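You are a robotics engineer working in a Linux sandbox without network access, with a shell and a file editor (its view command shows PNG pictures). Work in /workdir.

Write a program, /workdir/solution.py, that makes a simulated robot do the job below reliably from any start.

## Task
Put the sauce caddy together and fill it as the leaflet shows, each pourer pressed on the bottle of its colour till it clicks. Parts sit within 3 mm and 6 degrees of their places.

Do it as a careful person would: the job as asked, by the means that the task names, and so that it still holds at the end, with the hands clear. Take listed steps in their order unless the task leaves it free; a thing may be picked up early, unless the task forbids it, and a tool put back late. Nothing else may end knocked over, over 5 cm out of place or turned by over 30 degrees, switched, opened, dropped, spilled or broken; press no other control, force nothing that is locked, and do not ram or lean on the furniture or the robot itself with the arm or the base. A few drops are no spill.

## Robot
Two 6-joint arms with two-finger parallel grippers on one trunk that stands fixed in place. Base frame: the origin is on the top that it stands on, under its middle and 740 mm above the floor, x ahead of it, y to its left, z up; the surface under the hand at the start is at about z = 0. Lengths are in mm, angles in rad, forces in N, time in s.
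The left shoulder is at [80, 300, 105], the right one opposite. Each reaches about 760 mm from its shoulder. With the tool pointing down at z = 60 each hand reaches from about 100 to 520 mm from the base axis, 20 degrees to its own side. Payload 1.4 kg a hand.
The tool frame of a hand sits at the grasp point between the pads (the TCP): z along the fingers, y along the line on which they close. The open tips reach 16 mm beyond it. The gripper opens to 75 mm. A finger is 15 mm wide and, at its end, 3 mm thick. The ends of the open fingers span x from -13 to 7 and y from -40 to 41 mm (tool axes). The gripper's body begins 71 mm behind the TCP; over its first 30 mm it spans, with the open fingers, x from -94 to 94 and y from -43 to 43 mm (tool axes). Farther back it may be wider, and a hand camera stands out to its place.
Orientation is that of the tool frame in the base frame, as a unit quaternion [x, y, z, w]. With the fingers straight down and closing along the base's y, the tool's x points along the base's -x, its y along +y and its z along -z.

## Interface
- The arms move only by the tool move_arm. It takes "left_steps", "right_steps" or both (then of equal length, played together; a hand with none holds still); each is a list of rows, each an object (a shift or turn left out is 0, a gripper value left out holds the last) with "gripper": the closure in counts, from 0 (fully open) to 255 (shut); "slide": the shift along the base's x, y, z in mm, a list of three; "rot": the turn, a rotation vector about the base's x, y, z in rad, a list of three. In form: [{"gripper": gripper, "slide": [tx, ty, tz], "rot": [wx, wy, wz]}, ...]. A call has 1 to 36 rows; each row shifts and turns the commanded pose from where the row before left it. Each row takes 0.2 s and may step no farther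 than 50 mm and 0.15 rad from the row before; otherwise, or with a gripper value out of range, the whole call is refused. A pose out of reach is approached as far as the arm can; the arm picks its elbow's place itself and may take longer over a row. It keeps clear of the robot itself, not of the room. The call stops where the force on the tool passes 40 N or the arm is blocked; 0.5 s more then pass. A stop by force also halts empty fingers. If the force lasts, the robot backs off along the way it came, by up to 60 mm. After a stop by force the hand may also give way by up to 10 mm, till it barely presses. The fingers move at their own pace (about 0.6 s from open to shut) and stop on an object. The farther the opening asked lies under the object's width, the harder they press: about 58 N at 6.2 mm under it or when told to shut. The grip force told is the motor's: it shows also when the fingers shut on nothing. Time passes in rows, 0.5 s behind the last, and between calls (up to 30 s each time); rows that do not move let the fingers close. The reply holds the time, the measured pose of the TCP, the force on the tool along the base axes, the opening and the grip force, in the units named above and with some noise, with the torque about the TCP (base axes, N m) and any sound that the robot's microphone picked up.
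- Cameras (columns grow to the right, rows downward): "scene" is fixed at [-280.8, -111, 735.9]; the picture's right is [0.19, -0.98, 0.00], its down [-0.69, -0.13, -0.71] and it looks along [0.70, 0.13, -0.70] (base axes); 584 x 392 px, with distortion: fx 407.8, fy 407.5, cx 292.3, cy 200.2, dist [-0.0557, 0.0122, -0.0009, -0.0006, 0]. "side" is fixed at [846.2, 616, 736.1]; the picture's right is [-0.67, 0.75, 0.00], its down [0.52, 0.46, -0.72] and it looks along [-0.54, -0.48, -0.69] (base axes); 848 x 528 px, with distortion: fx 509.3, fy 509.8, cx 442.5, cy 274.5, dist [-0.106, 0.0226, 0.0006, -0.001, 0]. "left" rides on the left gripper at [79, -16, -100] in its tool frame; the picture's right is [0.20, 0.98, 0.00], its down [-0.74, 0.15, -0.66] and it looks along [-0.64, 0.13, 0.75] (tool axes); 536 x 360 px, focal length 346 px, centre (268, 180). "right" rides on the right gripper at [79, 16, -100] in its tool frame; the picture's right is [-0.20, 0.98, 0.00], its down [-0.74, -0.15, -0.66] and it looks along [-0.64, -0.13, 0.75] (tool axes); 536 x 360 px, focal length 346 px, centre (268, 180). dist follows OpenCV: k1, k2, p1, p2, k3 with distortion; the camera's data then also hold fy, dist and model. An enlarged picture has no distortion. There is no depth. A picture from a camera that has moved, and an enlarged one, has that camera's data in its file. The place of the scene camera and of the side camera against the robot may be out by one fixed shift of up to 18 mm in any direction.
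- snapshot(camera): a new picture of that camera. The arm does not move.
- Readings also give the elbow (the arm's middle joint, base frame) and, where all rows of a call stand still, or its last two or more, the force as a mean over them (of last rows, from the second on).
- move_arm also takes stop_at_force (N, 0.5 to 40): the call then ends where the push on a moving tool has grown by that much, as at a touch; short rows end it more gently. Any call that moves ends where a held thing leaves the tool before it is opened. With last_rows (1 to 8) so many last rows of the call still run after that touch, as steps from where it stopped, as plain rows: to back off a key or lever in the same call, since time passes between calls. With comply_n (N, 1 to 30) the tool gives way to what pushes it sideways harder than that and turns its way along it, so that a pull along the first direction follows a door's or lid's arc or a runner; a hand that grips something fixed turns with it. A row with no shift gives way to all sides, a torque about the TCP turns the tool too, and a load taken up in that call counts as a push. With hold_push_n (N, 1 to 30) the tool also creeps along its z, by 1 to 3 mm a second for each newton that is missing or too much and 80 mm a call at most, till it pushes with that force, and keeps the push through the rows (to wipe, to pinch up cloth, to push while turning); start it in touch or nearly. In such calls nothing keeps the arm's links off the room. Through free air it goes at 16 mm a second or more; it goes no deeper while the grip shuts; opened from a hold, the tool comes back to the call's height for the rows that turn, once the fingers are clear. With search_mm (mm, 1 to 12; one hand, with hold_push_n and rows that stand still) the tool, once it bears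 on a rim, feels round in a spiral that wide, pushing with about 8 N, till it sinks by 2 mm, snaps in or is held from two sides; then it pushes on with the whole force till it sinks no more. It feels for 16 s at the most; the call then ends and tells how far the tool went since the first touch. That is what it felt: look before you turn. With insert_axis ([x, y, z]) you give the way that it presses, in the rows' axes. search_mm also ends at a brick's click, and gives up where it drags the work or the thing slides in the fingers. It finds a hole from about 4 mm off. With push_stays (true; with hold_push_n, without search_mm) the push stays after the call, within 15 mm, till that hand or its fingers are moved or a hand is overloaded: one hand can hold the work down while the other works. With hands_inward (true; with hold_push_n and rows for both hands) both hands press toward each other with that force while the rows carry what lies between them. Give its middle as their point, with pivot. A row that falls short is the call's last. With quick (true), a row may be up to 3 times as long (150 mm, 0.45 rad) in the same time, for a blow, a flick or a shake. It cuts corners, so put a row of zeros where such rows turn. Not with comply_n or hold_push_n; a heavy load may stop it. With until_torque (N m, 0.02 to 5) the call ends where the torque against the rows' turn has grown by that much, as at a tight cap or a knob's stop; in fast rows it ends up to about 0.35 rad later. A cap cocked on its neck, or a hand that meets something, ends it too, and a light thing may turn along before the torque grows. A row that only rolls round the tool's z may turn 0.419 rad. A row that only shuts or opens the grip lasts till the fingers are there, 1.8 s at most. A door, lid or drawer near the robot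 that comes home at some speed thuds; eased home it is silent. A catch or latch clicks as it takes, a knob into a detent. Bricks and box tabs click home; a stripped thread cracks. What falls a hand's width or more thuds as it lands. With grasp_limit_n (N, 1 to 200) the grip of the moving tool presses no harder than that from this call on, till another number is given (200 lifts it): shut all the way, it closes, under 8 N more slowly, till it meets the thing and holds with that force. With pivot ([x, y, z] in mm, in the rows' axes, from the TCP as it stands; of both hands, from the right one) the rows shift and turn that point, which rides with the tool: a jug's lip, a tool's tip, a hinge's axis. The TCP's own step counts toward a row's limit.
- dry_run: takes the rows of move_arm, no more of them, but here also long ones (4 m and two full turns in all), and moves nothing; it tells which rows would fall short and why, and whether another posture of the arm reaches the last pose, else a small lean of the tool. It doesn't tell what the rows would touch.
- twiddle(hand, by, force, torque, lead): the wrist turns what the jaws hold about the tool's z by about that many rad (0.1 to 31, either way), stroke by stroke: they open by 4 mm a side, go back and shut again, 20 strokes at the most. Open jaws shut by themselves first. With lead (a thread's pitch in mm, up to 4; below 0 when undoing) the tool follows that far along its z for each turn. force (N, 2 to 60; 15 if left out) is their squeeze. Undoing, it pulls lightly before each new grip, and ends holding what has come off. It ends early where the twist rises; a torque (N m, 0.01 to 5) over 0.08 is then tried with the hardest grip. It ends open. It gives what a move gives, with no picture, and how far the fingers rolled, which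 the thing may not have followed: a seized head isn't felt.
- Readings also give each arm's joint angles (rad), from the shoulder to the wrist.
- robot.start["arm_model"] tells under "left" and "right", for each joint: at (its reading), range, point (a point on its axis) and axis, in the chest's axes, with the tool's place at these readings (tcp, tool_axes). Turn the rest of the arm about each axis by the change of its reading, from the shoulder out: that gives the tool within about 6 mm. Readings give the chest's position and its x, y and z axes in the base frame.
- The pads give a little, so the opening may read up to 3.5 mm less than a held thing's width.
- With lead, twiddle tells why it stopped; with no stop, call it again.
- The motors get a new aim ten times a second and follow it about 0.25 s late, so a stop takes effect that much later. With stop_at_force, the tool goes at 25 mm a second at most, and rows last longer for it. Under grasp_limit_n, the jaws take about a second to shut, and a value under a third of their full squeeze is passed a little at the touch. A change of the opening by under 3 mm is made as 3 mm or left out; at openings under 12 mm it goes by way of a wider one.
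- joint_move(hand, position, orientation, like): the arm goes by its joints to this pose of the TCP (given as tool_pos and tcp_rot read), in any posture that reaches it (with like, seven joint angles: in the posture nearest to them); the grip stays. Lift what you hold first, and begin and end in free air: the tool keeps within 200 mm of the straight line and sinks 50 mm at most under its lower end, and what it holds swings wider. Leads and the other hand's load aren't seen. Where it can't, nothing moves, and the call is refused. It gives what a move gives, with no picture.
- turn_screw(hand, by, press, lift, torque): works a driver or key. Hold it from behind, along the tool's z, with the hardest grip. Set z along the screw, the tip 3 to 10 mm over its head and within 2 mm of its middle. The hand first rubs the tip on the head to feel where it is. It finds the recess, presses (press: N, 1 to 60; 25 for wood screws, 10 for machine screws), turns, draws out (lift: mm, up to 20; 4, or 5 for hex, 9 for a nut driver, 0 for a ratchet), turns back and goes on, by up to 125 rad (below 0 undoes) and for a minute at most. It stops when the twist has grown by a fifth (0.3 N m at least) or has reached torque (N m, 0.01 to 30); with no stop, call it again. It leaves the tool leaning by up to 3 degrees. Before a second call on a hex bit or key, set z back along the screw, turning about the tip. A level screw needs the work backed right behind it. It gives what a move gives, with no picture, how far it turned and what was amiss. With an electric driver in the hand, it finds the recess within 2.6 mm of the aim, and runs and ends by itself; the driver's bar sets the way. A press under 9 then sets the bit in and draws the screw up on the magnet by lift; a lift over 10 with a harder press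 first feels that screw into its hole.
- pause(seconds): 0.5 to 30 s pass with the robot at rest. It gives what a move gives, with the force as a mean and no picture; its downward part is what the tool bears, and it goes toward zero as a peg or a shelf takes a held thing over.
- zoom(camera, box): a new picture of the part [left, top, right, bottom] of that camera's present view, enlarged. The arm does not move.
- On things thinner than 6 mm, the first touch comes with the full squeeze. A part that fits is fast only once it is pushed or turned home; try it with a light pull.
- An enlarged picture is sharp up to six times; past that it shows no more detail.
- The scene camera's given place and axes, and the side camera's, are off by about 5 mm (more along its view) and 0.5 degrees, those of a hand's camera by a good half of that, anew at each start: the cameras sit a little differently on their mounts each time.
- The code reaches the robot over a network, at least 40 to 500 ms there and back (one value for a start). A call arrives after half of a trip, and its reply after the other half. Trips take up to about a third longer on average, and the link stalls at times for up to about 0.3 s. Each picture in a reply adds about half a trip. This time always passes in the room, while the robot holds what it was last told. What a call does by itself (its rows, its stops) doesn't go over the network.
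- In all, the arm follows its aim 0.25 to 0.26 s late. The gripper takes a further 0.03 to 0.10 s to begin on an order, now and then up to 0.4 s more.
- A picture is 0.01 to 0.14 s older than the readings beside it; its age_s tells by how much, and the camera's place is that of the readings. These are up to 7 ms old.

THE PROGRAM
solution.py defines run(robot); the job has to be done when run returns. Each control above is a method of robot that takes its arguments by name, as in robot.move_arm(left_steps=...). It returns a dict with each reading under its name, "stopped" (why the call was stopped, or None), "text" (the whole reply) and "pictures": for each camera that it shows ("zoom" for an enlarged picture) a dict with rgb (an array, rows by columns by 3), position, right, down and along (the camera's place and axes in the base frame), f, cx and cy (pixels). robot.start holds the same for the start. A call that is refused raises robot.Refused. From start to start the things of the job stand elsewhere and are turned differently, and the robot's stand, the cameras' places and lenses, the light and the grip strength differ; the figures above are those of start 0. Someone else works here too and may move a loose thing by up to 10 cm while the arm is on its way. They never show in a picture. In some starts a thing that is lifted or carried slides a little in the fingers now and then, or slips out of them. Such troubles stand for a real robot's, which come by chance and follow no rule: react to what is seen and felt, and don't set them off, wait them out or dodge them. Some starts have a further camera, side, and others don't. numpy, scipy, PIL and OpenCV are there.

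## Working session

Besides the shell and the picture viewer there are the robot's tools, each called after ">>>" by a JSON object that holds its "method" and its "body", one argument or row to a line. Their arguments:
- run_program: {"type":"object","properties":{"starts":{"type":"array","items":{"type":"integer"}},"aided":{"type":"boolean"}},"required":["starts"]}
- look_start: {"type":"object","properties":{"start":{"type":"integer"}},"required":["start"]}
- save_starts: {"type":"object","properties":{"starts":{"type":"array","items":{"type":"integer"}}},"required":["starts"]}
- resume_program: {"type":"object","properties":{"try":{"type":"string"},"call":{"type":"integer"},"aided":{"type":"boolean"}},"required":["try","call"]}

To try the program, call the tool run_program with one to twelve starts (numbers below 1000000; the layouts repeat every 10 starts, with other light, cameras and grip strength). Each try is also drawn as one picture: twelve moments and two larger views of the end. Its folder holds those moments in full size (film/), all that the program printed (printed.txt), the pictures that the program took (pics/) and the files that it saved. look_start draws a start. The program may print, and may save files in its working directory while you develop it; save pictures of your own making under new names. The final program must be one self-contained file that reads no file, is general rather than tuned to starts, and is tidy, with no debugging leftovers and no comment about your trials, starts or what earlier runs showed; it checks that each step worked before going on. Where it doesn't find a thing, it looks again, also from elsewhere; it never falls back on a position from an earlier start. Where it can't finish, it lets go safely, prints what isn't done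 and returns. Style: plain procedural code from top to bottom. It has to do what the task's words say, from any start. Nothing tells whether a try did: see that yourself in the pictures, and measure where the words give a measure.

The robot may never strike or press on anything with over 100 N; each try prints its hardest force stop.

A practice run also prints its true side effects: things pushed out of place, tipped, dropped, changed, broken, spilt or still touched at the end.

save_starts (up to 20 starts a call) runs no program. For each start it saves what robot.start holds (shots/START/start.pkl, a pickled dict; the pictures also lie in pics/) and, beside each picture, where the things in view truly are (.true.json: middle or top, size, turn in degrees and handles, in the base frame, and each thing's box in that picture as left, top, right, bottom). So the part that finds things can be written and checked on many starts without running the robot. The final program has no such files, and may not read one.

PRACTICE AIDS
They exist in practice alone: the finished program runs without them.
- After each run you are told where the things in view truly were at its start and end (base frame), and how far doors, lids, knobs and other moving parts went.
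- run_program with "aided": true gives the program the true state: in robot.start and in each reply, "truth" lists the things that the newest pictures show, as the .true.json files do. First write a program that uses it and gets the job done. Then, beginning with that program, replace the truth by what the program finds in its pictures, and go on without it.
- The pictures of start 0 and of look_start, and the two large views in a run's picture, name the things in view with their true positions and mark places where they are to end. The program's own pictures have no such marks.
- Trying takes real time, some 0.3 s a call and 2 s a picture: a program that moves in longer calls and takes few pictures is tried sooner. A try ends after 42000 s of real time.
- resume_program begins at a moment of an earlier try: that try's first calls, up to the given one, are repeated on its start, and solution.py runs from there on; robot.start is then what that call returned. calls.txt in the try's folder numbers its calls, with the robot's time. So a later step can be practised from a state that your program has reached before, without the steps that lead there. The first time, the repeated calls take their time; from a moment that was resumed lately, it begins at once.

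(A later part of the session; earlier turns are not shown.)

```bash
cd /workdir && cat src/i_skills.py src/z_run.py
```

```text
# ------------------------------------------------------------------ checking things

def unsettle(name, factor=1.0):
    """Allow for a thing having shifted unseen, in the ways that what it rests on leaves free."""
    carrier, pose = rests_on[name], belief[name]
    if carrier in SIDE:
        doubt(name, factor * sigmas((0.6, 0.1, 0.6), (0.1, 0.7, 0.1)), inv(pose))
    elif name in BOARDS:
        doubt(name, factor * sigmas((0.7, 0.2, 0.4), (0.5, 0.4, 0.2)))
    elif carrier in BOTTLES:
        doubt(name, factor * sigmas(0.4, (0.7, 0.7, 0)) * (name not in rig["clicked"]))
    else:
        doubt(name, factor * on_table(1, 0.5 if name not in SMALL else 1.5 * (lean(pose) > 1), pose))


def check(name, pictures):
    """Whether a thing is about where it is believed to be; None if the pictures can't tell.

    While it fits poorly it is given ever more leeway, and the best fit is kept.
    """
    before = remember()
    best = (0.0, before)
    for level, factor in enumerate((0.2, 1.5, 5, 12)):
        recall(before)
        unsettle(name, factor)
        share = confirm(name, pictures)
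        if share is None:
            return None
        if share - 0.04 * level > max(best[0], FITS - 0.02):
            best = (share - 0.04 * level, remember())
        if best[0] > FITS_WELL - 0.04 * level:
            break
    recall(best[1])
    return best[0] > 0


def look(hand, names, thorough=False):
    """Check things with a hand's camera, and with the others too if need be. True if none of them is amiss."""
    pictures = [take_picture(hand)]
    if thorough:
        pictures += close_ups(names) + ([] if is_parked(OTHER[hand]) else [take_picture(OTHER[hand])])
    amiss = set()
    for name in names:
        verdict = check(name, pictures)
        if not verdict and not thorough:
            verdict = check(name, pictures + close_ups([name]))
        if verdict is not None and not verdict:
            amiss.add(name)
    rig["doubtful"] |= amiss
    return not amiss



def closer_view(hand, name):
    """A picture of a thing from near by."""
    return view_of(hand, apply(pose_of(name), MODELS[name]["skin"]), 170, 380, 30)


# ------------------------------------------------------------------ handling things

def take_hold(name, hand, grasp):
    """Close a hand on a thing; the grasp is the tool's pose in the thing's frame."""
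    carrier, width = rests_on[name], width_at(name, grasp)
    park(OTHER[hand])
    set_opening(hand, width + spare_on(carrier))
    need(travel(hand, solve(hand, backed_off(name, carrier, pose_of(name) @ grasp))[0]), f"no way to the {name}")
    unsettle(name)
    names = [other for other in (carrier, name) if other in MODELS]
    need(look(hand, names, name in BOARDS or carrier in SIDE), f"the {name} is not where it was")
    slide_to(hand, backed_off(name, carrier, pose_of(name) @ grasp))
    reached = slide_to(hand, pose_of(name) @ grasp, 5, stop_at_force=12)
    if reached:
        settle(hand, pose_of(name) @ grasp, 0.6)
        set_opening(hand, 0, grasp_limit_n=40 if name in BOTTLES + POTS else 200)
    else:
        shun(hand)
    say('gripped', name, 'width', arms[hand]['opening'], 'force', rig['reply'][hand + '_grasp_force'])
    if not (reached and width - 5 < arms[hand]["opening"] < width + 3):
        rig["doubtful"].add(name)
        let_go(name, hand, width)
        raise Setback(f"the fingers missed the {name}")


def let_go(name, hand, width):
    set_opening(hand, width + spare_on(rests_on[name]))
    slide_to(hand, backed_off(name, rests_on[name], pose_of(hand)), 8)


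def grasp_thing(name, hand, grasp):
    """Take hold of a thing so that it moves with the hand from now on."""
    take_hold(name, hand, grasp)
    off = to_step(inv(pose_of(hand)) @ pose_of(name) @ grasp) * (1, 0, 1, 0, 1, 0)
    put(name, hand, from_step(off) @ inv(grasp), sigmas(0.55, 0.35))


def pick_up(name, hand, tool, height):
    """Take a thing with the tool at this pose, and lift it."""
    grasp_thing(name, hand, inv(pose_of(name)) @ tool)
    need(slide_to(hand, shift(0, 0, height) @ pose_of(hand), 6), f"the {name} did not come up")


def hand_over(name):
    """Pass a held thing to the other hand, which takes it so that it can set it upright."""
    giver, hold = rests_on[name], inv(belief[name])
    cost, pose, grasp = best_handover(name, giver, hold)
    need(cost < np.inf, f"the {name} can't be set down as it is held")
    say('plan handover', name, giver, 'cost %.1f tilts %.0f %.0f' % (cost, 180 - np.degrees(lean(hold)), 180 - np.degrees(lean(grasp))), pose[:3, 3], hand_gaps(name, giver, hold, grasp[None]))
    need(travel(giver, solve(giver, pose @ hold)[0]), f"no way for the {name}")
    unsettle(name, 2)
    grasp_thing(name, OTHER[giver], grasp)
    let_go(name, giver, width_at(name, hold))
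    park(giver)


def tool_over(name, carrier, place, height, aside=(0, 0)):
    """The pose of the tool that has the thing in it this high above a place on a carrier."""
    return shift(*aside, height) @ pose_of(carrier) @ place @ inv(belief[name])


def height_over(name, carrier, place):
    return pose_of(name)[2, 3] - (pose_of(carrier) @ place)[2, 3]


def steady(name, carrier, place, height, tries=5, aside=(0, 0)):
    """Trim the command until the foot of a held thing is right above its place. Gives what is left, in tolerances."""
    skin, tolerance = MODELS[name]["skin"], 0.4 if name in BOARDS else 0.5 if name in POURERS else 0.7
    foot = apply(belief[name], skin[skin[:, 2] == 0])
    return settle(rests_on[name], tool_over(name, carrier, place, height, aside), tolerance, foot, tries) / tolerance


def line_up(name, carrier, place, height, aside=(0, 0), looks=4):
    """Hold a thing above its place, and correct until the cameras see it there."""
    hand, names = rests_on[name], keys_of(carrier)[::-1] + [name] + carried_by(name)
    for other in names:
        unsettle(other, 1 if other == name else 0.5)
    for attempt in range(looks):
        need(look(hand, names, carrier is not None), f"the {name} or its place is not where it was")
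        if attempt and steady(name, carrier, place, height, 0, aside) < 1.5:
            return
        need(slide_to(hand, tool_over(name, carrier, place, height, aside), 5), f"the {name} met something")
        steady(name, carrier, place, height, 5, aside)


def feel_down(name, carrier, place, heights, aside, limit):
    """Lower a held thing step by step, keeping it over its place. False once the push on it has grown by the limit."""
    hand, pushes = rests_on[name], []
    for height in heights:
        trim(hand, np.array([0.5, 0.5, 0, 0.5, 0.5, 0.5]))
        moved = slide_to(hand, tool_over(name, carrier, place, height, aside), rest=2)
        pushes.append(arms[hand]["force"][2])
        relative(' feel', name, carrier, place)
        if not moved or pushes[-1] > max(0, pushes[0]) + limit:
            return False
    return True


def lead_in(name, carrier, place):
    """Carry a thing to its place and lower it till it is a few mm short of its seat.

    Where it comes to bear on a rim, it is lifted and tried again a little to the side.
    """
    hand, clear, snug = rests_on[name], clear_height(name, carrier), name in BOARDS or carrier in BOTTLES
    outwards = pose_of("caddy")[:2, 1] * (0 if carrier is None or name in BOARDS else -8 if name in POTS else 8)
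    need(travel(hand, solve(hand, tool_over(name, carrier, place, clear + 14, outwards))[0]), f"no way for the {name}")
    for attempt in range(12):
        play = (0.6 if name in BOARDS else 0.85) * np.sqrt(max(attempt - 1, 0))
        aside = play * np.array([np.cos(2.4 * attempt), np.sin(2.4 * attempt)])
        line_up(name, carrier, place, clear + 6, aside, 3 if snug else 1)
        relative('lined', name, carrier, place)
        if feel_down(name, carrier, place, clear + np.arange(4, -6.5, -1.3) if snug else [], aside, 3.5 + 0.2 * attempt):
            slide_to(hand, tool_over(name, carrier, place, 4, aside), 5, stop_at_force=7)
        relative('lowered', name, carrier, place)
        if height_over(name, carrier, place) < 7:
            return
        slide_to(hand, tool_over(name, carrier, place, clear + 8, aside), 5)
        if attempt % 3 == 0:
            closer_view(OTHER[hand], name)
    raise Setback(f"the {name} does not go in")


def press_on(name, carrier, place):
    """Press a pourer straight onto its bottle till it clicks, and ease off the way it came. True if it clicked."""
    hand = rests_on[name]
    arm = arms[hand]
    start, aims = arm["read"], [arm["aim"]]
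    while "snap" not in rig["sounds"] and arm["force"][2] < 35 and len(aims) < 30:
        stray = between(arm["read"], start) * (0.5, 0.5, 0, 0.6, 0.6, 0.6)
        aims.append(stepped(arm["aim"], stray - (0, 0, 2 if arm["force"][2] < 28 else 1, 0, 0, 0)))
        moved = send(hand, 3 * aims[-1:])
        relative('press %d' % len(aims), name, carrier, place)
        if not moved:
            return "snap" in rig["sounds"]
    send(hand, aims[-2::-1] + 2 * aims[:1])
    relative('eased', name, carrier, place)
    return "snap" in rig["sounds"]


def set_down(name, carrier, place):
    """Lower a held thing the last few mm onto its seat, let go, and see that it stays."""
    hand = rests_on[name]
    if carrier == "caddy" and name not in BOARDS:
        slide_to(hand, tool_over(name, carrier, place, 2.5), 3, stop_at_force=6)
        line_up(name, carrier, place, 2.5, looks=1)
        slide_to(hand, tool_over(name, carrier, place, 0.5), 2, stop_at_force=6)
        steady(name, carrier, place, 0.5)
    else:
        slide_to(hand, tool_over(name, carrier, place, -1.5 if name in BOARDS else -0.7), 2, stop_at_force=6)
    relative('seated', name, carrier, place)
    off = to_step(inv(pose_of(carrier) @ place) @ pose_of(name))
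    put(name, carrier, place if name in BOARDS else place @ shift(*off[:2], 0), np.zeros(6))
    for other in keys_of(name):
        unsettle(other, 0.5 if other == "caddy" else 1)
    let_go(name, hand, arms[hand]["opening"] + 1)
    need(look(hand, keys_of(name)[::-1] + carried_by(name), carrier is not None), f"the {name} did not stay")
    relative('placed', name, carrier, place)


def nearest_turn(name, carrier, place):
    """A place for a round thing, turned as the thing now is."""
    return place @ rot(Z, heading(inv(pose_of(carrier) @ place) @ pose_of(name)))


def fasten(name, bottle, place):
    """Click a held pourer onto its bottle; then lift the bottle a little by it and set it back in the middle of its cell."""
    hand = rests_on[name]
    if not press_on(name, bottle, place):
        slide_to(hand, tool_over(name, bottle, place, 25), 4)
        unsettle(bottle, 3)
        raise Setback(f"the {name} did not click")
    rig["clicked"].add(name)
    put(bottle, hand, belief[name] @ inv(PLACES[name][1]), sigmas((0.7, 0.7, 0.7), (0.7, 0.7, 0)))
    put(name, bottle, PLACES[name][1], sigmas(0.2, 0.2))
    set_down(bottle, "caddy", nearest_turn(bottle, *PLACES[bottle]))


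def leaving_costs(name, carrier, place):
    """What it costs to leave a held thing at a place on a carrier, for each of its like-looking turns."""
    hand = rests_on[name]
    costs, ways = grade_at(hand, name, carrier, pose_of(carrier) @ place, SPARE_TO_LET_GO, (), inv(belief[name])[None])
    return costs[:, 0] + arm_work(solve(hand, ways[:, 0, 0])[0], true_angles(hand, arms[hand])[None])[:, 0]


def deliver(name, carrier, place):
    """Bring the thing in a hand to a place on a carrier, turned as suits the arm best."""
    costs = leaving_costs(name, carrier, place)
    need(costs.min() < np.inf, f"the {name} can't be set down as it is held")
    place = place @ MODELS[name]["turns"][costs.argmin()]
    rig["sounds"] = ""
    lead_in(name, carrier, place)
    if carrier in BOTTLES:
        fasten(name, carrier, place)
    else:
        set_down(name, carrier, place)


def transfer(name, carrier, place):
    cost, hand, take, _, grasp = best_transfer(name, carrier, place)
    need(cost < np.inf, f"the {name} is out of reach")
    say('plan', name, hand, 'cost %.1f tilt %.0f' % (cost, 180 - np.degrees(lean(grasp))), grasp[:3, 3])
    in_its_cell = name not in BOARDS and carrier == rests_on[name] == "caddy" and length((place - belief[name])[:3, 3]) < 10
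    pick_up(name, hand, take[0], 2.5 if in_its_cell else clear_height(name, rests_on[name]) + 10)
    if in_its_cell:
        set_down(name, carrier, nearest_turn(name, carrier, place))
    else:
        deliver(name, carrier, place)


def put_aside(name, keep_out=()):
    spot = best_stopover(name, keep_out)[1]
    need(spot is not None, f"no room for the {name}")
    transfer(name, None, spot)


def hand_points(hand, ways, opening):
    """The low points of an arm on its ways."""
    points = arm_balls(hand, solve(hand, ways)[0].reshape(-1, 6), hand_balls(hand, opening))[0].reshape(-1, 3)
    return points[points[:, 2] < 150]


def drag(name, goal):
    """Slide the caddy or the holder over the table, after clearing its way."""
    cost, hand, grasp, others = best_drag(name, goal)
    need(cost < np.inf, f"the {name} can't be moved")
    poses, passed = swept(name, goal)
    say('plan drag', name, hand, 'cost %.1f' % cost, others, between(pose_of(name), goal) * [1, 1, 1, 57, 57, 57])
    for other in others:
        put_aside(other, np.vstack([passed, hand_points(hand, poses @ grasp, 30)]))
    take_hold(name, hand, grasp)
    grip = inv(pose_of(name)) @ pose_of(hand)
    arrived = all(slide_to(hand, shift(0, 0, 1) @ pose @ grip, 8) for pose in glide(pose_of(name), goal, 7)[1:])
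    put(name, None, upright(pose_of(hand) @ inv(grip)), on_table(1.5, 1.5))
    let_go(name, hand, MODELS[name]["grip"])
    need(look(hand, [name], True) and arrived, f"the {name} did not follow")


# ------------------------------------------------------------------ the job

def put_down(name):
    """Get rid of a held thing: a board into the holder, the rest onto the table, or else into the other hand."""
    carrier, places = ("holder", [IN_HOLDER[name]]) if name in BOARDS else (None, free_spots(name, 20))
    costs = [leaving_costs(name, carrier, place).min() for place in places]
    if min(costs, default=np.inf) < 8 * DETOUR:
        deliver(name, carrier, places[np.argmin(costs)])
    else:
        hand_over(name)


def advance(name):
    """Take the next step that brings a part to its place."""
    carrier, place = PLACES[name]
    for hand in SIDE:
        held = held_by(hand)
        if held:
            fits = held in (name, carrier) and leaving_costs(held, *PLACES[held]).min() < 8 * DETOUR
            return deliver(held, *PLACES[held]) if fits else put_down(held)
    need(not is_lost(name) and not is_lost(carrier), f"the {name} or its place was not found")
    cost = best_transfer(name, carrier, place)[0]
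    if cost > DETOUR:
        free_cost, hand, take, leave, _ = best_transfer(name, carrier, place, loose_things())
        if free_cost + DETOUR < cost:
            ways, opening = np.stack([take, leave]), MODELS[name]["grip"] + SPARE_TO_TAKE
            others = blockers(hand, ways, opening, [other for other in loose_things() if other != name])
            if others and free_cost + DETOUR * len(others) < cost:
                return put_aside(others[0], hand_points(hand, ways, opening))
        if name not in BOARDS:
            relay_cost, spot = best_stopover(name)
            if relay_cost + DETOUR / 2 < cost:
                return transfer(name, None, spot)
        if lean(pose_of(name)) > 0.1:
            hold_cost, hand, tool, _ = best_hold(name)
            say('plan hold', name, hand, 'cost %.1f instead of %.1f' % (hold_cost, cost))
            if hold_cost + DETOUR < cost:
                pick_up(name, hand, tool, clear_height(name, rests_on[name]) + 10)
                return hand_over(name)
    if cost == np.inf:
        rig["doubtful"].add(name)
        arrange()
    return transfer(name, carrier, place)


def still_there(name, pictures):
    """Check a thing, and if it seems to be gone, again from near by."""
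    verdict = check(name, pictures)
    if verdict or verdict is None and name not in rig["doubtful"]:
        return True
    views = close_ups([name])
    for hand in sorted(SIDE, key=lambda hand: -SIDE[hand] * pose_of(name)[1, 3]):
        views += filter(None, [closer_view(hand, name)])
        if check(name, views):
            return True
    pictures += views
    return False


def recover():
    """Find out how things stand after a setback."""
    for hand in SIDE:
        raised = shift(0, 0, 50) @ pose_of(hand)
        if raised[2, 3] < 220 and solve(hand, raised)[1] > 1:
            slide_to(hand, raised)
    for hand in SIDE:
        park(hand)
    pictures = tiles() + [take_picture(hand) for hand in SIDE]
    for name in MODELS:
        if name != "leaflet" and not is_lost(name) and (rests_on[name] is None or name in rig["doubtful"]):
            if not still_there(name, pictures) and rests_on[name] not in SIDE and name not in rig["clicked"]:
                lose(name)
    rig["doubtful"].clear()
    rig["unknown"] = [over_the_table(160 if is_lost("handle board") else 100)]
    find_all(["caddy", "holder"] + BOARDS + SMALL, pictures, 4)
    rig["unknown"] = []


def keep_trying(amiss, step):
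    """Repeat a step till little is amiss, and look again after each setback."""
    trouble, shaken = "it did not come right", False
    for attempt in range(12):
        try:
            if shaken:
                recover()
            shaken = False
            if amiss() < (0.5 if attempt < 3 else 0.6 if attempt < 6 else 0.9):
                return
            step()
        except (Setback, rig["robot"].Refused) as setback:
            say('SETBACK', setback)
            trouble, shaken = str(setback), True
    raise Setback(trouble)


def slide_over(name, goal):
    keep_trying(lambda: length(between(pose_of(name), goal) * (1, 1, 0, 0, 0, 100)) / 20, lambda: drag(name, goal))


def arrange():
    """Slide the caddy and the holder to where the rest of the job is in reach, if they are not there."""
    holder_pose = choose_holder_pose()
    slide_over("caddy", choose_caddy_pose(holder_pose))
    slide_over("holder", holder_pose)


def fit(name):
    keep_trying(lambda: misplacement(name), lambda: advance(name))


def inspect():
    """Look at the filled caddy from several sides. Gives the parts that are not well in their places."""
    for hand in SIDE:
        park(hand)
    pictures = close_ups(["caddy", *PLACES])
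    points = np.vstack([apply(pose_of(name), MODELS[name]["skin"][::3]) for name in PLACES])
    for hand in ("right", "right", "left", "left"):
        pictures += filter(None, [view_of(hand, points, 200, 380, 30, pictures)])
    for name in ["caddy", *PLACES]:
        unsettle(name, 0.5)
        check(name, pictures)
    return unfinished(0.65)


def assemble():
    for hand in SIDE:
        draw_back(hand)
    try:
        survey()
    except Setback as setback:
        say('SETBACK', setback)
        survey()
    holder_home = pose_of("holder")
    with suppress(Setback):
        arrange()
    for name in PLACES:
        fit(name)
        if name in POURERS:
            fit(PLACES[name][0])
        if name == BOARDS[-1] and far_from(pose_of("holder"), holder_home):
            with suppress(Setback):
                slide_over("holder", holder_home)
    for _ in range(3):
        astray = inspect()
        say('INSPECT', astray, np.array([3 * misplacement(name) for name in PLACES]))
        if not astray:
            break
        for name in astray:
            fit(name)


def withdraw(hand):
    """Set down what a hand may still hold, and park it."""
    troubles = Setback, rig["robot"].Refused
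    with suppress(*troubles):
        if held_by(hand):
            put_down(held_by(hand))
    with suppress(*troubles):
        held = held_by(hand)
        if held:
            slide_to(hand, shift(0, 0, -pose_of(held)[2, 3] - 10) @ pose_of(hand), 5, stop_at_force=6)
            put(held, None, pose_of(held), on_table(5))
            let_go(held, hand, arms[hand]["opening"])
    with suppress(*troubles):
        park(hand)


def run(robot):
    begin(robot)
    try:
        assemble()
    except (Setback, robot.Refused) as trouble:
        print("Gave up:", trouble)
    for hand in sorted(SIDE, key=lambda hand: not held_by(hand)):
        withdraw(hand)
    print("Not done: " + ", ".join(unfinished()) if unfinished() else "The caddy is put together and filled.")
```

```bash
cd /workdir && cat src/dbg.py src/extra_spill.py src/extra_fake.py && cat dev/t54.py && cat ed.py two.sh lg.sh
```

```text
# ---- DEBUG HOOKS
import pickle, time, traceback, sys, os
cv2.setNumThreads(1)
np.set_printoptions(precision=1, suppress=True, linewidth=200)
_log = open('dbg.txt', 'w', buffering=1); _pics = []; _truth = {'now': [], 'all': {}}; _gap = {}
_T = {'red bottle': 'soy bottle', 'blue bottle': 'vinegar bottle', 'yellow bottle': 'oil bottle', 'holder': 'divider holder', 'first divider': 'divider', 'second divider': 'divider'}
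def say(*a): print('%4.0f' % rig.get('reply', {}).get('time', 0), *a, file=_log)
def _mid(name, P): return apply(P, np.array([[0, 0, {'leaflet': 133, 'holder': 8.5, 'pepper shaker': 39}.get(name, MODELS[name].get('skin', np.zeros((1, 3)))[:, 2].max() / 2 + (0.75 if 'bottle' in name else 0))]]))[0]
def true_pose(name):
    c = [t for t in _truth['now'] if t['name'] == _T.get(name, name)]
    if not c or is_lost(name): return None
    P = pose_of(name); mid = _mid(name, P)
    t = min(c, key=lambda t: length(np.array(t['centre']) - mid))
    if 'divider' in name and len(c) == 1 and length(mid - t['centre']) > 35: return None
    return t, mid - t['centre'], (np.degrees(heading(P)) - t['yaw'] + 180) % 360 - 180
def relative(tag, name, carrier, place):
    ideal = _mid(name, pose_of(carrier) @ place); hand = rests_on[name] if rests_on[name] in SIDE else None
    b = _mid(name, pose_of(name)) - ideal; r, c = true_pose(name), true_pose(carrier or 'caddy')
    say(tag, name, 'bel', b, 'lean %.1f' % np.degrees(lean(pose_of(name))), *(['true', b - r[1] + c[1], 'tilt', r[0]['tilt'], c[0]['tilt']] if r and c else []),
        *(['F', arms[hand]['force']] if hand else []), *(['bot', c[1] - true_pose('caddy')[1]] if 'pourer' in name and carrier and c and true_pose('caddy') else []))
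def report(names=None):
    for n in names or rests_on:
        r = true_pose(n)
        if r: say('   truth', n, 'err', r[1], '' if 'profile' in MODELS[n] else 'yaw %.1f' % r[2], 'tilt', r[0]['tilt'])
def score():
    o = []; c = true_pose('caddy')
    if not c: return
    C = shift(*c[0]['centre'][:2], 0) @ rot(Z, heading(pose_of('caddy')) - np.radians(c[2]))
    for n in PLACES:
        r = true_pose(n)
        if r: o.append('%s %.1f' % (n[:3], length(_mid(n, C @ inv(pose_of('caddy')) @ final_pose(n)) - r[0]['centre'])) + ('/%d' % r[0]['tilt'] if r[0]['tilt'] else ''))
    say('SCORE', ' '.join(o))
_take = take_picture
def take_picture(camera, point=None, radius=None):
    p = _take(camera, point, radius)
    if p:
        p['id'] = len(_pics); _pics.append(0)
        pickle.dump(dict(p, rgb=cv2.imencode('.jpg', p['rgb'][:, :, ::-1], [1, 97, cv2.IMWRITE_JPEG_SAMPLING_FACTOR, 0x111111])[1], state=(belief, covariance.astype('f4'), rests_on), clicked=rig['clicked'], call=_calls[0], truth=_truth['now']), open('p%03d.pkl' % p['id'], 'wb'))
    return p
_calls = [0]; _trace = open('trace.pkl', 'wb')
def restore(robot, run, i):
    d = '/workdir/runs/' + run
    class R: start = pickle.load(open(d + '/start.pkl', 'rb'))
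    begin(R); rig.update(robot=robot, unknown=[]); p = pickle.load(open(d + '/p%03d.pkl' % i, 'rb'))
    b, c, ro = p['state']; belief.update(b); covariance[:] = c; rests_on.update(ro); rig['clicked'] = p['clicked']
    for h in SIDE: arms[h].update(p['arms'][h])
    pickle.dump(R.start, open('start.pkl', 'wb')); _truth['now'] = p['truth']; _gap['on'] = True
_fit = fit_outline; _last = {}
def fit_outline(name, picture, points, directions, spread):
    r = _fit(name, picture, points, directions, spread); e = seen_from(picture, name)
    miss = to_step(inv(e) @ r[0]); W = r[1] @ np.linalg.inv(np.eye(6) + spread @ r[1]); step = spread @ W @ miss
    _last.update(s=r[2], d=miss @ W @ miss, n=len(points), step=step * [1, 1, 1, 57.3, 57.3, 57.3], sig=np.sqrt(np.diag(spread))[:3], px=project(picture, apply(e @ from_step(step), points)), px0=project(picture, apply(e, points)))
    return r
_obs = observe; _marks = open('marks.pkl', 'wb')
def observe(name, picture):
    r = _obs(name, picture)
    if r is not None:
        say('  obs', picture['id'], picture['camera'], name, 'OK' if r > FITS else 'NO', 'sup %.2f d2 %.0f n %d' % (_last['s'], _last['d'], _last['n']), 'step', _last['step'], 'sig', _last['sig'])
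        pickle.dump((picture['id'], name, r > FITS, _last['px'].astype('f4'), _last['px0'].astype('f2')), _marks); _marks.flush()
    return r
_note = note
def note(reply):
    _note(reply)
    if _gap.get('on'):
        for n in rests_on:
            r = n != 'leaflet' and true_pose(n)
            if r:
                if n in _gap and length(r[1] - _gap[n]) > 5 and not any(f.name == 'drag' for f in traceback.extract_stack()): say('JUMP', n, _gap[n] - r[1], 'on', rests_on[n], 'at', r[0]['centre'], 'tilt', r[0]['tilt'])
                _gap[n] = r[1]
    if reply.get('stopped'): say('STOPPED', reply['stopped'].replace('the force on the tool changed by as much as was asked; the commanded pose now lies on the row\'s line, as far along as the tool got','touch'))
    for k in reply:
        if not any(w in k for w in ('left_', 'right_', 'time', 'text', 'pictures', 'stopped', 'truth', 'joints allow', 'chest', 'arm_model')): say('KEY', k, reply[k])
def _wrap(n):
    f = globals()[n]
    def g(*a, **k):
        t = time.process_time(); say('>', n, *[x for x in a if isinstance(x, str)]); r = f(*a, **k)
        say('<', n, r if isinstance(r, (bool, float, str, np.floating)) or r is None else '', 'cpu %.1f' % (time.process_time() - t))
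        if n in ('search', 'drag') : report([x for x in a if isinstance(x, str) and x in rests_on][:2])
        if n == 'survey': pickle.dump((belief, covariance, rests_on, arms), open('survey.pkl', 'wb')); say('CALLS', _calls[0]); _gap['on'] = True
        return r
    globals()[n] = g
for _n in 'find_leaflet search calibrate survey travel view_of pick_up set_down lead_in drag put_aside put_down press_on still_there lose choose_caddy_pose choose_holder_pose recover inspect'.split():
    if _n in globals(): _wrap(_n)
_S = int(os.getcwd().split('start')[-1]) if 'start' in os.getcwd() else -1
class _Robot:
    def __init__(s, r):
        s.r = r; s.start = dict(r.start); s.Refused = r.Refused
        if _S in globals().get('NO_SIDE', ()): s.start['pictures'] = {k: v for k, v in r.start['pictures'].items() if k != 'side'}
    def __getattr__(s, n):
        def f(**k):
            reply = getattr(s.r, n)(**k); _calls[0] += 1
            if 'truth' in reply: _truth['now'] = reply['truth']
            if n == 'move_arm':
                pickle.dump((_calls[0], [f.name for f in traceback.extract_stack()[-6:-1]], k, {a: b for a, b in reply.items() if a not in ('pictures', 'text')}), _trace); _trace.flush()
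            return reply
        return f
_run = run
def run(robot):
    _truth['now'] = robot.start.get('truth', []); robot = _Robot(robot)
    pickle.dump({k: v for k, v in robot.start.items()}, open('start.pkl', 'wb'))
    try: _run(robot)
    except Exception: say(traceback.format_exc()); print(traceback.format_exc()[-90:])
    if _truth['now']: robot.snapshot(camera='scene'); score()
    report(); say('cpu %.0f' % time.process_time())
    for h in SIDE: say(h, *['%s %s' % (e, np.degrees(belief[h, e]).round(2).tolist()) for e in JOINT_ERRORS], 'eye', to_step(belief[h, 'eye']) * [1, 1, 1, 57, 57, 57])
    for k in ('stand', 'scene', 'side'): say(k, to_step(belief[k]) * [1, 1, 1, 57, 57, 57])
    pickle.dump((belief, covariance, rests_on, rig['eyes']), open('end.pkl', 'wb'))


# ---- DEV: forced mid-travel drops; COLLECT = only take pictures and skip the part
COLLECT = True
SPILLS = {10: BOARDS + POTS, 11: BOARDS[1:] + BOTTLES, 12: BOTTLES + POTS, 13: POURERS + POTS, 14: BOTTLES + POTS, 15: POURERS + POTS, 16: BOARDS[2:] + BOTTLES + POTS[:1]}
_spill = dict(armed=None, done=set(), skip=set(), junk=[], rng=None)
_lead_in0 = lead_in
def lead_in(name, carrier, place):
    if name in SPILLS.get(_S, ()) and name not in _spill['done'] and carrier is not None: _spill['armed'] = name
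    return _lead_in0(name, carrier, place)
_send0 = send
def send(hand, poses, **options):
    name = _spill['armed']
    if not name or held_by(hand) != name or len(poses) < 6: return _send0(hand, poses, **options)
    _spill['rng'] = _spill['rng'] or np.random.default_rng(_S + globals().get('SEED', 0)); _spill['armed'] = None; _spill['done'].add(name)
    k = int(len(poses) * min(1, _spill['rng'].uniform(0.2, 1.1))) - 1
    if k > 30: _send0(hand, poses[:k - 30]); poses = poses[k - 30:]; k = 30
    part = np.array([arms[hand]['aim'], *poses[:k + 3]])
    rows = [{"slide": s[:3].tolist(), "rot": s[3:].tolist()} for s in between(part[:-1], part[1:])] + [{}, {}]
    rows[k]['gripper'] = 0
    note(rig['robot'].move_arm(**{hand + '_steps': rows})); arms[hand]['aim'] = part[-1]
    say('DROP', name, 'from', pose_of(name)[:3, 3], 'row', k, 'of', len(poses))
    lose(name)
    raise Setback(f"the {name} slipped out")
def _where(name):
    rig['robot'].snapshot(camera='scene'); t = list(_truth['now'])
    if 'side' in rig['fixed']: rig['robot'].snapshot(camera='side'); t += _truth['now']
    c = [x for x in t if x['name'] == _T.get(name, name)]
    known = [_mid(n, pose_of(n)) for n in BOARDS[:2] if n != name and not is_lost(n)] + [j[0][:3, 3] for j in _spill['junk']]
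    if 'divider' in name and c: return max(c, key=lambda x: min(length((np.array(x['centre']) - k)[:2]) for k in known))
    return c[0] if c else None
_obstacles0 = obstacles
def obstacles(*a, **k): return _obstacles0(*a, **k) + _spill['junk']
def _skip(name):
    t = _where(name); say('SKIP', name, t and {k: t[k] for k in ('centre', 'yaw', 'tilt')}); _spill['skip'].add(name)
    if t: _spill['junk'].append(cylinder(20, -t['centre'][2], t['centre'][2], shift(*t['centre'])))
    if not is_lost(name): lose(name)
_recover0 = recover
def recover():
    names = [n for n in _spill['done'] if is_lost(n) and n not in _spill['skip']]
    for n in names: say('RESTS', n, _where(n))
    if not COLLECT or not names: return _recover0()
    name = names[0]; hand = [h for h in SIDE if not is_parked(h)][0]
    raised = shift(0, 0, 50) @ pose_of(hand)
    if raised[2, 3] < 220 and solve(hand, raised)[1] > 1: slide_to(hand, raised)
    rig['unknown'] = [over_the_table(100)]
    for h in SIDE: park(h)
    ids = [len(_pics)]; pics = tiles(); t = _where(name); ids.append(len(_pics))
    for h in SIDE: pics += filter(None, [further_view(h, pics, rig['last seen'][name])])
    ids.append(len(_pics))
    if t:
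        c = np.array(t['centre'], float); park('right')
        pics += filter(None, [take_picture(cam, c, length(np.array(t['size'])) / 2 + 30) for cam in rig['fixed']])
        for h in ('left', 'left', 'right', 'right'): pics += filter(None, [view_of(h, c + chance.normal(0, 15, (40, 3)) * (1, 1, 0.3), 170, 380, 30, pics)])
    ids.append(len(_pics)); rig['unknown'] = []
    pickle.dump(dict(name=name, ids=ids, truth=t, last=rig['last seen'][name]), open('drop_%s.pkl' % name.replace(' ', '_'), 'wb'))
    _skip(name); raise _Skipped()
class _Skipped(Exception): pass
_find_all0 = find_all
def find_all(names, *a): return _find_all0([n for n in names if n not in _spill['skip']], *a)
_fit0 = fit
def fit(name):
    if name in _spill['skip'] or PLACES[name][0] in _spill['skip']: return
    try: _fit0(name)
    except _Skipped: pass
    except Setback as s:
        say('FAILED', name, s)
        for h in SIDE: withdraw(h)
        _skip(name)
_inspect0 = inspect
def inspect(): return [] if _spill['skip'] else _inspect0()


NO_SIDE = range(70, 100)
FAKES = {81: {('lead_in', 'first divider'): ('caddy', 60, -50, 0.25), ('pick_up', 'blue pourer'): ('blue pourer', -50, 70, 0)},
         82: {('pick_up', 'second divider'): ('holder', -30, 70, -0.2), ('pick_up', 'pepper shaker'): ('pepper shaker', 70, 50, 0)},
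         85: {('lead_in', 'blue bottle'): ('caddy', -70, 40, -0.3), ('pick_up', 'chilli pot'): ('chilli pot', 70, -50, 0)},
         88: {('lead_in', 'yellow pourer'): ('caddy', 20, -25, 0.05)}}
def _fake(fn):
    f = globals()[fn]
    def g(name, *a, **k):
        r = FAKES.get(_S, {}).pop((fn, name), None)
        if r: say('FAKE', r); belief[r[0]] = shift(r[1], r[2], 0) @ belief[r[0]] @ rot(Z, r[3])
        return f(name, *a, **k)
    globals()[fn] = g
_fake('lead_in'); _fake('pick_up')
# kinematic recovery from the true poses of the drop samples
from mock import *
half=int(sys.argv[1]); F=sorted(glob.glob('/workdir/runs/026_*/drop_*.pkl')); only=[int(a) for a in sys.argv[2:] if a.isdigit()]
plans=[]
def say2(*a):
    t=' '.join(map(str,a))
    if a[0].startswith('plan') or a[0]=='SETBACK': plans.append(t.replace(name,'').replace('plan ','').replace('cost ','')[:60])
lib.say=say2; lib.recover=lambda: None
np.set_printoptions(precision=0)
for j,i in enumerate(only or range(len(F))):
    if j%2!=half: continue
    f=F[i]; D=pickle.load(open(f,'rb')); run=f.split('/')[-2]; d=load(run,D['ids'][3]-1); name=D['name']; rig['unknown']=[]
    gt=pickle.load(open('gt%02d.pkl'%i,'rb')); c=what_is_under(name,gt); put(name,c,inv(pose_of(c))@gt,sigmas(1,1))
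    R_=Mock(); rig['robot']=R_; log.clear(); plans.clear()
    for h in SIDE: arms[h]['aim']=R_.T[h]
    note(R_.reply()); t0=time.process_time(); res='OK'
    try:
        for _ in range(5):
            if misplacement(name)>.9: advance(name)
        if misplacement(name)>.9: res='UNDONE'
    except Setback as s: res='FAIL %s'%s
    except Exception: res=traceback.format_exc()[-300:]
    print('%2d'%i,name[:10],'%.0f'%np.degrees(lean(gt)),c,res,'cpu %.0f'%(time.process_time()-t0),'|',' ; '.join(plans)[:170],log[:2],flush=True)
import os
os.chdir('/workdir/src')
def sub(f,a,b):
    s=open(f).read(); assert s.count(a)==1,(f,a[:60],s.count(a)); open(f,'w').write(s.replace(a,b))
def func(f,name,new):
    import re
    s=open(f).read(); m=re.search(r'^def '+name+r'\(.*?(?=^\S)',s+'#',re.S|re.M); assert m,name
    open(f,'w').write(s[:m.start()]+(new.rstrip('\n')+'\n\n\n' if new else '')+s[m.end():])
#!/bin/bash
# two.sh script [args]: run halves 0 and 1 in parallel
cd /workdir/dev; s=$1; shift
OMP_NUM_THREADS=1 python3 $s 0 "$@" > /tmp/a.txt 2>&1 & OMP_NUM_THREADS=1 python3 $s 1 "$@" > /tmp/b.txt 2>&1; wait; cat /tmp/a.txt /tmp/b.txt
#!/bin/bash
# lg.sh run [pattern] : log after the survey, without observations
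sed -n '/< survey/,$p' /workdir/runs/$1/dbg.txt | grep -vE "  obs |[<>] (travel|view_of|line_up)|< (pick_up|set_down)|^ *File|\^\^|offset" | grep -E "${2:-.}" | sed 's/  */ /g' | cut -c1-${W:-150}
```

```bash
cd /workdir && cat dev/mock.py dev/off.py; cat dev/t52.py dev/t42.py; ls runs | tail -30; df -h /workdir | tail -1
```

```text
# kinematic rehearsal of the whole job on made-up layouts: mock.py half first last [v]
import sys,time,traceback
from off import *
def layout(seed):
    g=np.random.default_rng(seed); U=g.uniform; world(0)
    for n in SMALL: put(n,None,NOWHERE,on_table(1))
    gap=lambda P,names: np.min([distance(P,so) for so in solids_of(names)])
    skin=lambda n: apply(pose_of(n),MODELS[n]['skin'])
    while True:
        L=inv(shift(U(310,555),U(-510,-335),0)@rot(Z,np.radians(U(133,185))))
        H=L@shift(U(-390,-125),U(-450,-275),0)@rot(Z,np.radians(U(-24,16))); C=L@shift(U(-130,110),U(-540,-210),0)@rot(Z,U(-3.14,3.14))
        for n,P in (('leaflet',L),('holder',H),('caddy',C)): put(n,None,P,on_table(1))
        hs=length(abs(H[:2,3])-(80,300))
        if 440<hs<700 and 560<length(H[:2,3])<745 and 345<length(C[:2,3])<535 and gap(skin('caddy'),['leaflet'])>45 and gap(skin('caddy'),['holder'])>75 and gap(skin('holder'),['leaflet'])>68 and abs(H[1,3])<440 and C[1,3]<340: break
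    pts=[]
    for n in SMALL:
        while True:
            p=np.array([[U(-65,575),U(-260,330),15]]); sh=length(abs(p[0,:2])-(80,300))
            if 112<sh<550 and length(p[0,:2])>86 and all(length(p[0]-q)>58 for q in pts) and gap(p,['caddy'])>50 and gap(p,['holder'])>75 and gap(p,['leaflet'])>38 and min(distance(p,so)[0] for so in STAND)>45: break
        pts.append(p[0]); put(n,None,shift(*p[0,:2],0),on_table(1))
class Mock:
    class Refused(Exception): pass
    def __init__(s): s.T={h:tool_at(h,PARKED[h]) for h in SIDE}; s.w={h:75. for h in SIDE}; s.t=0; s.target=None
    def reply(s):
        r=dict(stopped=None,time=s.t)
        for h in SIDE: r.update({h+'_joint angles':np.insert(angles_for(h,s.T[h])[0],2,0),h+'_tool_pos':s.T[h][:3,3],h+'_force':[0,0,0],h+'_width':s.w[h],h+'_grasp_force':0})
        return r
    def move_arm(s,**k):
        for h in SIDE:
            for row in k.get(h+'_steps',[]):
                st=np.r_[row.get('slide',[0,0,0]),row.get('rot',[0,0,0])]; s.t+=.2
                if length(st[:3])>50 or length(st[3:])>.15: log.append('REFUSED %s'%st); raise s.Refused('row')
                s.T[h]=stepped(s.T[h],st); q,reach=angles_for(h,s.T[h])
                if min(freedom(h,q),reach)<-.5: log.append('LIMIT %s %.1f %s'%(h,min(freedom(h,q),reach),[f.name for f in traceback.extract_stack()[-6:-2]]))
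                if 'gripper' in row: s.w[h]=75*(1-row['gripper']/255) if row['gripper']<255 else s.target-1
        return s.reply()
log=[]; V='v' in sys.argv
def say(*a):
    t=' '.join(map(str,a))
    if V: print(t,flush=True)
    if a[0] in ('SETBACK','plan drag'): log.append(t[:60])
    if a[0]=='plan': cnt.append(a[1]); worst.append((float(a[3].split()[1]),a[1]))
lib.say=say; lib.relative=lambda *a: None
lib.look=lambda *a,**k: True; lib.check=lambda *a: True; lib.tiles=lambda: []; lib.close_ups=lambda n: []; lib.take_picture=lambda c,*a: planned_picture(c,rig['shots'][c])
lib.survey=lambda: None; lib.draw_back=lambda h: None; lib.press_on=lambda *a: True; lib.begin=lambda r: None; lib.unsettle=lambda *a: None
_th=lib.take_hold
def take_hold(name,hand,grasp): rig['robot'].target=width_at(name,grasp); return _th(name,hand,grasp)
lib.take_hold=take_hold
if __name__=='__main__':
  half,a,b=map(int,sys.argv[1:4])
  for seed in range(a+half,b,2):
    world(seed) if seed<10 else layout(seed)
    R_=Mock(); rig['robot']=R_; log.clear(); cnt=[]; worst=[(0,'')]; lib.chance=np.random.default_rng(seed)
    for h in SIDE: arms[h]['aim']=R_.T[h]
    note(R_.reply()); t0=time.process_time(); C0,H0=pose_of('caddy'),pose_of('holder'); out=[]; lib.print=lambda *a: out.append(' '.join(map(str,a)))
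    try: lib.run(R_)
    except Exception: out.append(traceback.format_exc()[-400:])
    print(seed,'OK' if out[0].startswith('The caddy') and not far_from(pose_of('holder'),H0) else 'FAIL '+' '.join(out)[:120],'cad',ps(C0),ps(pose_of('caddy')),'hold',ps(H0),'moves',len(cnt),'worst %.1f %s'%max(worst),'cpu %.0f'%(time.process_time()-t0),[l for l in dict.fromkeys(log) if 'drag' not in l][:4],flush=True)
# offline replay helpers
import pickle,glob,re,cv2,numpy as np,lib
from lib import *
np.set_printoptions(precision=2,suppress=True,linewidth=200)
TN={'red bottle': 'soy bottle', 'blue bottle': 'vinegar bottle', 'yellow bottle': 'oil bottle', 'holder': 'divider holder', 'first divider': 'divider', 'second divider': 'divider'}
class R: pass
def pic(d,i):
    p=pickle.load(open(d+'/p%03d.pkl'%i,'rb')); p['rgb']=np.ascontiguousarray(cv2.imdecode(p['rgb'],1)[:,:,::-1]); return p
def load(run,i):
    d=glob.glob('/workdir/runs/'+run)[0]; r=R(); r.start=pickle.load(open(d+'/start.pkl','rb')); begin(r)
    p=pic(d,i); b,c,ro=p['state']; belief.update(b); covariance[:]=c; rests_on.update(ro)
    for h in SIDE: arms[h].update(p['arms'][h])
    return d
def truth(s,name):
    for f in glob.glob('/workdir/shots/%d/pics/*.true.json'%(s%10))+glob.glob('/workdir/shots/%d/pics/*.true.json'%(s%10+10)):
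        import json; j=json.load(open(f)); j=j if isinstance(j,list) else j.get('things',j)
        for t in j:
            if t['name']==TN.get(name,name): return np.array(t['centre'],float)
def survey_pics(run):
    d=glob.glob('/workdir/runs/'+run)[0]; t=open(d+'/dbg.txt').read()
    n=int(re.search(r'try (\d+) ',t[t.index('> search red bottle'):]).group(1)); f=int(re.search(r'obs (\d+) ',t[t.index('> calibrate'):]).group(1))
    load(run,n); forget('red bottle'); return [pic(d,i) for i in range(f-2*len(rig['fixed']),n)]
def truth_all(s):
    import json; out=[]
    for f in glob.glob('/workdir/shots/%d/pics/*.true.json'%(s%10))+glob.glob('/workdir/shots/%d/pics/*.true.json'%(s%10+10)):
        j=json.load(open(f)); out+=j if isinstance(j,list) else j.get('things',j)
    return {t['name']:t for t in out}
def world(s):
    r=R(); r.start=pickle.load(open('/workdir/shots/%d/start.pkl'%s,'rb')); begin(r); rig['unknown']=[]; T=truth_all(s)
    for h in SIDE:
        for e in JOINT_ERRORS: belief[h,e]=np.zeros(6)
        arms[h].update(posture_of(h,PARKED[h],0))
    for n in ['leaflet','caddy','holder']+SMALL:
        t=T[TN.get(n,n)]; P=shift(*t['centre'][:2],0)@rot(Z,np.radians(t['yaw'])); put(n,None,P,on_table(1))
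    for b,p in IN_HOLDER.items(): put(b,'holder',p,on_table(1))
def ps(P): return '(%.0f,%.0f,%.0f)'%(P[0,3],P[1,3],np.degrees(heading(P)))
def trace(run):
    f=open(glob.glob('/workdir/runs/'+run)[0]+'/trace.pkl','rb'); out=[]
    try:
        while True: out.append(pickle.load(f))
    except Exception: return out
import sys,time
from fall import *
import fall
lib.say=lambda *a:None
half=int(sys.argv[1]); F=sorted(glob.glob('/workdir/runs/026_*/drop_*.pkl')); only=[int(a) for a in sys.argv[2:] if '=' not in a]
for a in sys.argv[2:]:
    if '=' in a: P[a.split('=')[0]]=eval(a.split('=')[1])
def mid(n,Pp): return apply(Pp,np.array([[0,0,MODELS[n]['skin'][:,2].max()/2+.75]]))[0]
for j,i in enumerate(only or range(len(F))):
    if j%2!=half: continue
    f=F[i]; D=pickle.load(open(f,'rb')); run=f.split('/')[-2]; d=load(run,D['ids'][3]-1); name=D['name']; rig['last seen'][name]=D['last']; rig['unknown']=[]
    pics=[pic(d,k) for k in range(D['ids'][0],D['ids'][3])]; ids=np.array(D['ids'])-D['ids'][0]
    gt=pickle.load(open('gt%02d.pkl'%i,'rb')); c=mid(name,gt); print('%2d'%i,end='')
    t0=time.process_time(); s1=likeliest_spot(name,pics[:ids[1]])[0]; s2=likeliest_spot(name,pics)[0]; t1=time.process_time()
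    o=[]; before=remember()
    for pose,s in tumbled(name,pics,s2,gt):
        put(name,None,pose,sigmas(3,6)); sh=confirm(name,pics[ids[1]:]); o.append((sh or 0,s,length(mid(name,pose_of(name))-c),np.degrees(lean(pose_of(name))),pose_of(name))); recall(before)
    b=max(o,key=lambda x:x[0]); ok=b[2]<5 and (b[4][:3,2]@gt[:3,2]>.985 or i in (2,4,37))
    if i in (2,4,37) and ok and b[0]>.79: pickle.dump(b[4],open('gt%02d.pkl'%i,'wb'))
    print('%-10s %3d spot %3.0f %3.0f'%(name[:10],D['truth']['tilt'],length(s1-c),length(s2-c)),'OK ' if ok else 'BAD',' | '.join('%.2f %.0f %.0f'%(x[0],x[2],x[3]) for x in o[:4]),'cpu %.0f'%(time.process_time()-t1),flush=True)
import sys,time
from off import *
lib.say=lambda *a: print(*a)
lib.close_ups=lambda names: []
run='020_start49'
d=glob.glob('/workdir/runs/'+run)[0]; t=open(d+'/dbg.txt').read()
print([l for l in t.split('\n') if 'search' in l][:12])
ids=[int(x) for x in re.findall(r'obs (\d+) ',t[:t.index('< survey')])]
n=max(ids); load(run,n); pics=[pic(d,i) for i in range(n+1)]
print(len(pics))
for name in ['caddy','red bottle','blue pourer','chilli pot']:
    P=pose_of(name); b=remember()
    for seen in (False,True):
        lose(name)
        if not seen: rig['last seen'].pop(name)
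        t0=time.time(); r=search(name,pics[:2] if name=='caddy' else pics[-25:],0.6); print(name,seen,r,ps(P),ps(pose_of(name)),time.time()-t0); recall(b)
023_start61
023_start63
023_start70
023_start72
023_start73
023_start75
023_start77
023_start78
023_start79
024_start56
024_start61
024_start63
024_start70
024_start72
024_start73
024_start78
025_start70
025_start81
025_start82
025_start84
025_start85
025_start87
025_start88
026_start10
026_start11
026_start12
026_start13
026_start14
026_start15
026_start16
/dev/vda        252G   13G   69G  16% /
```

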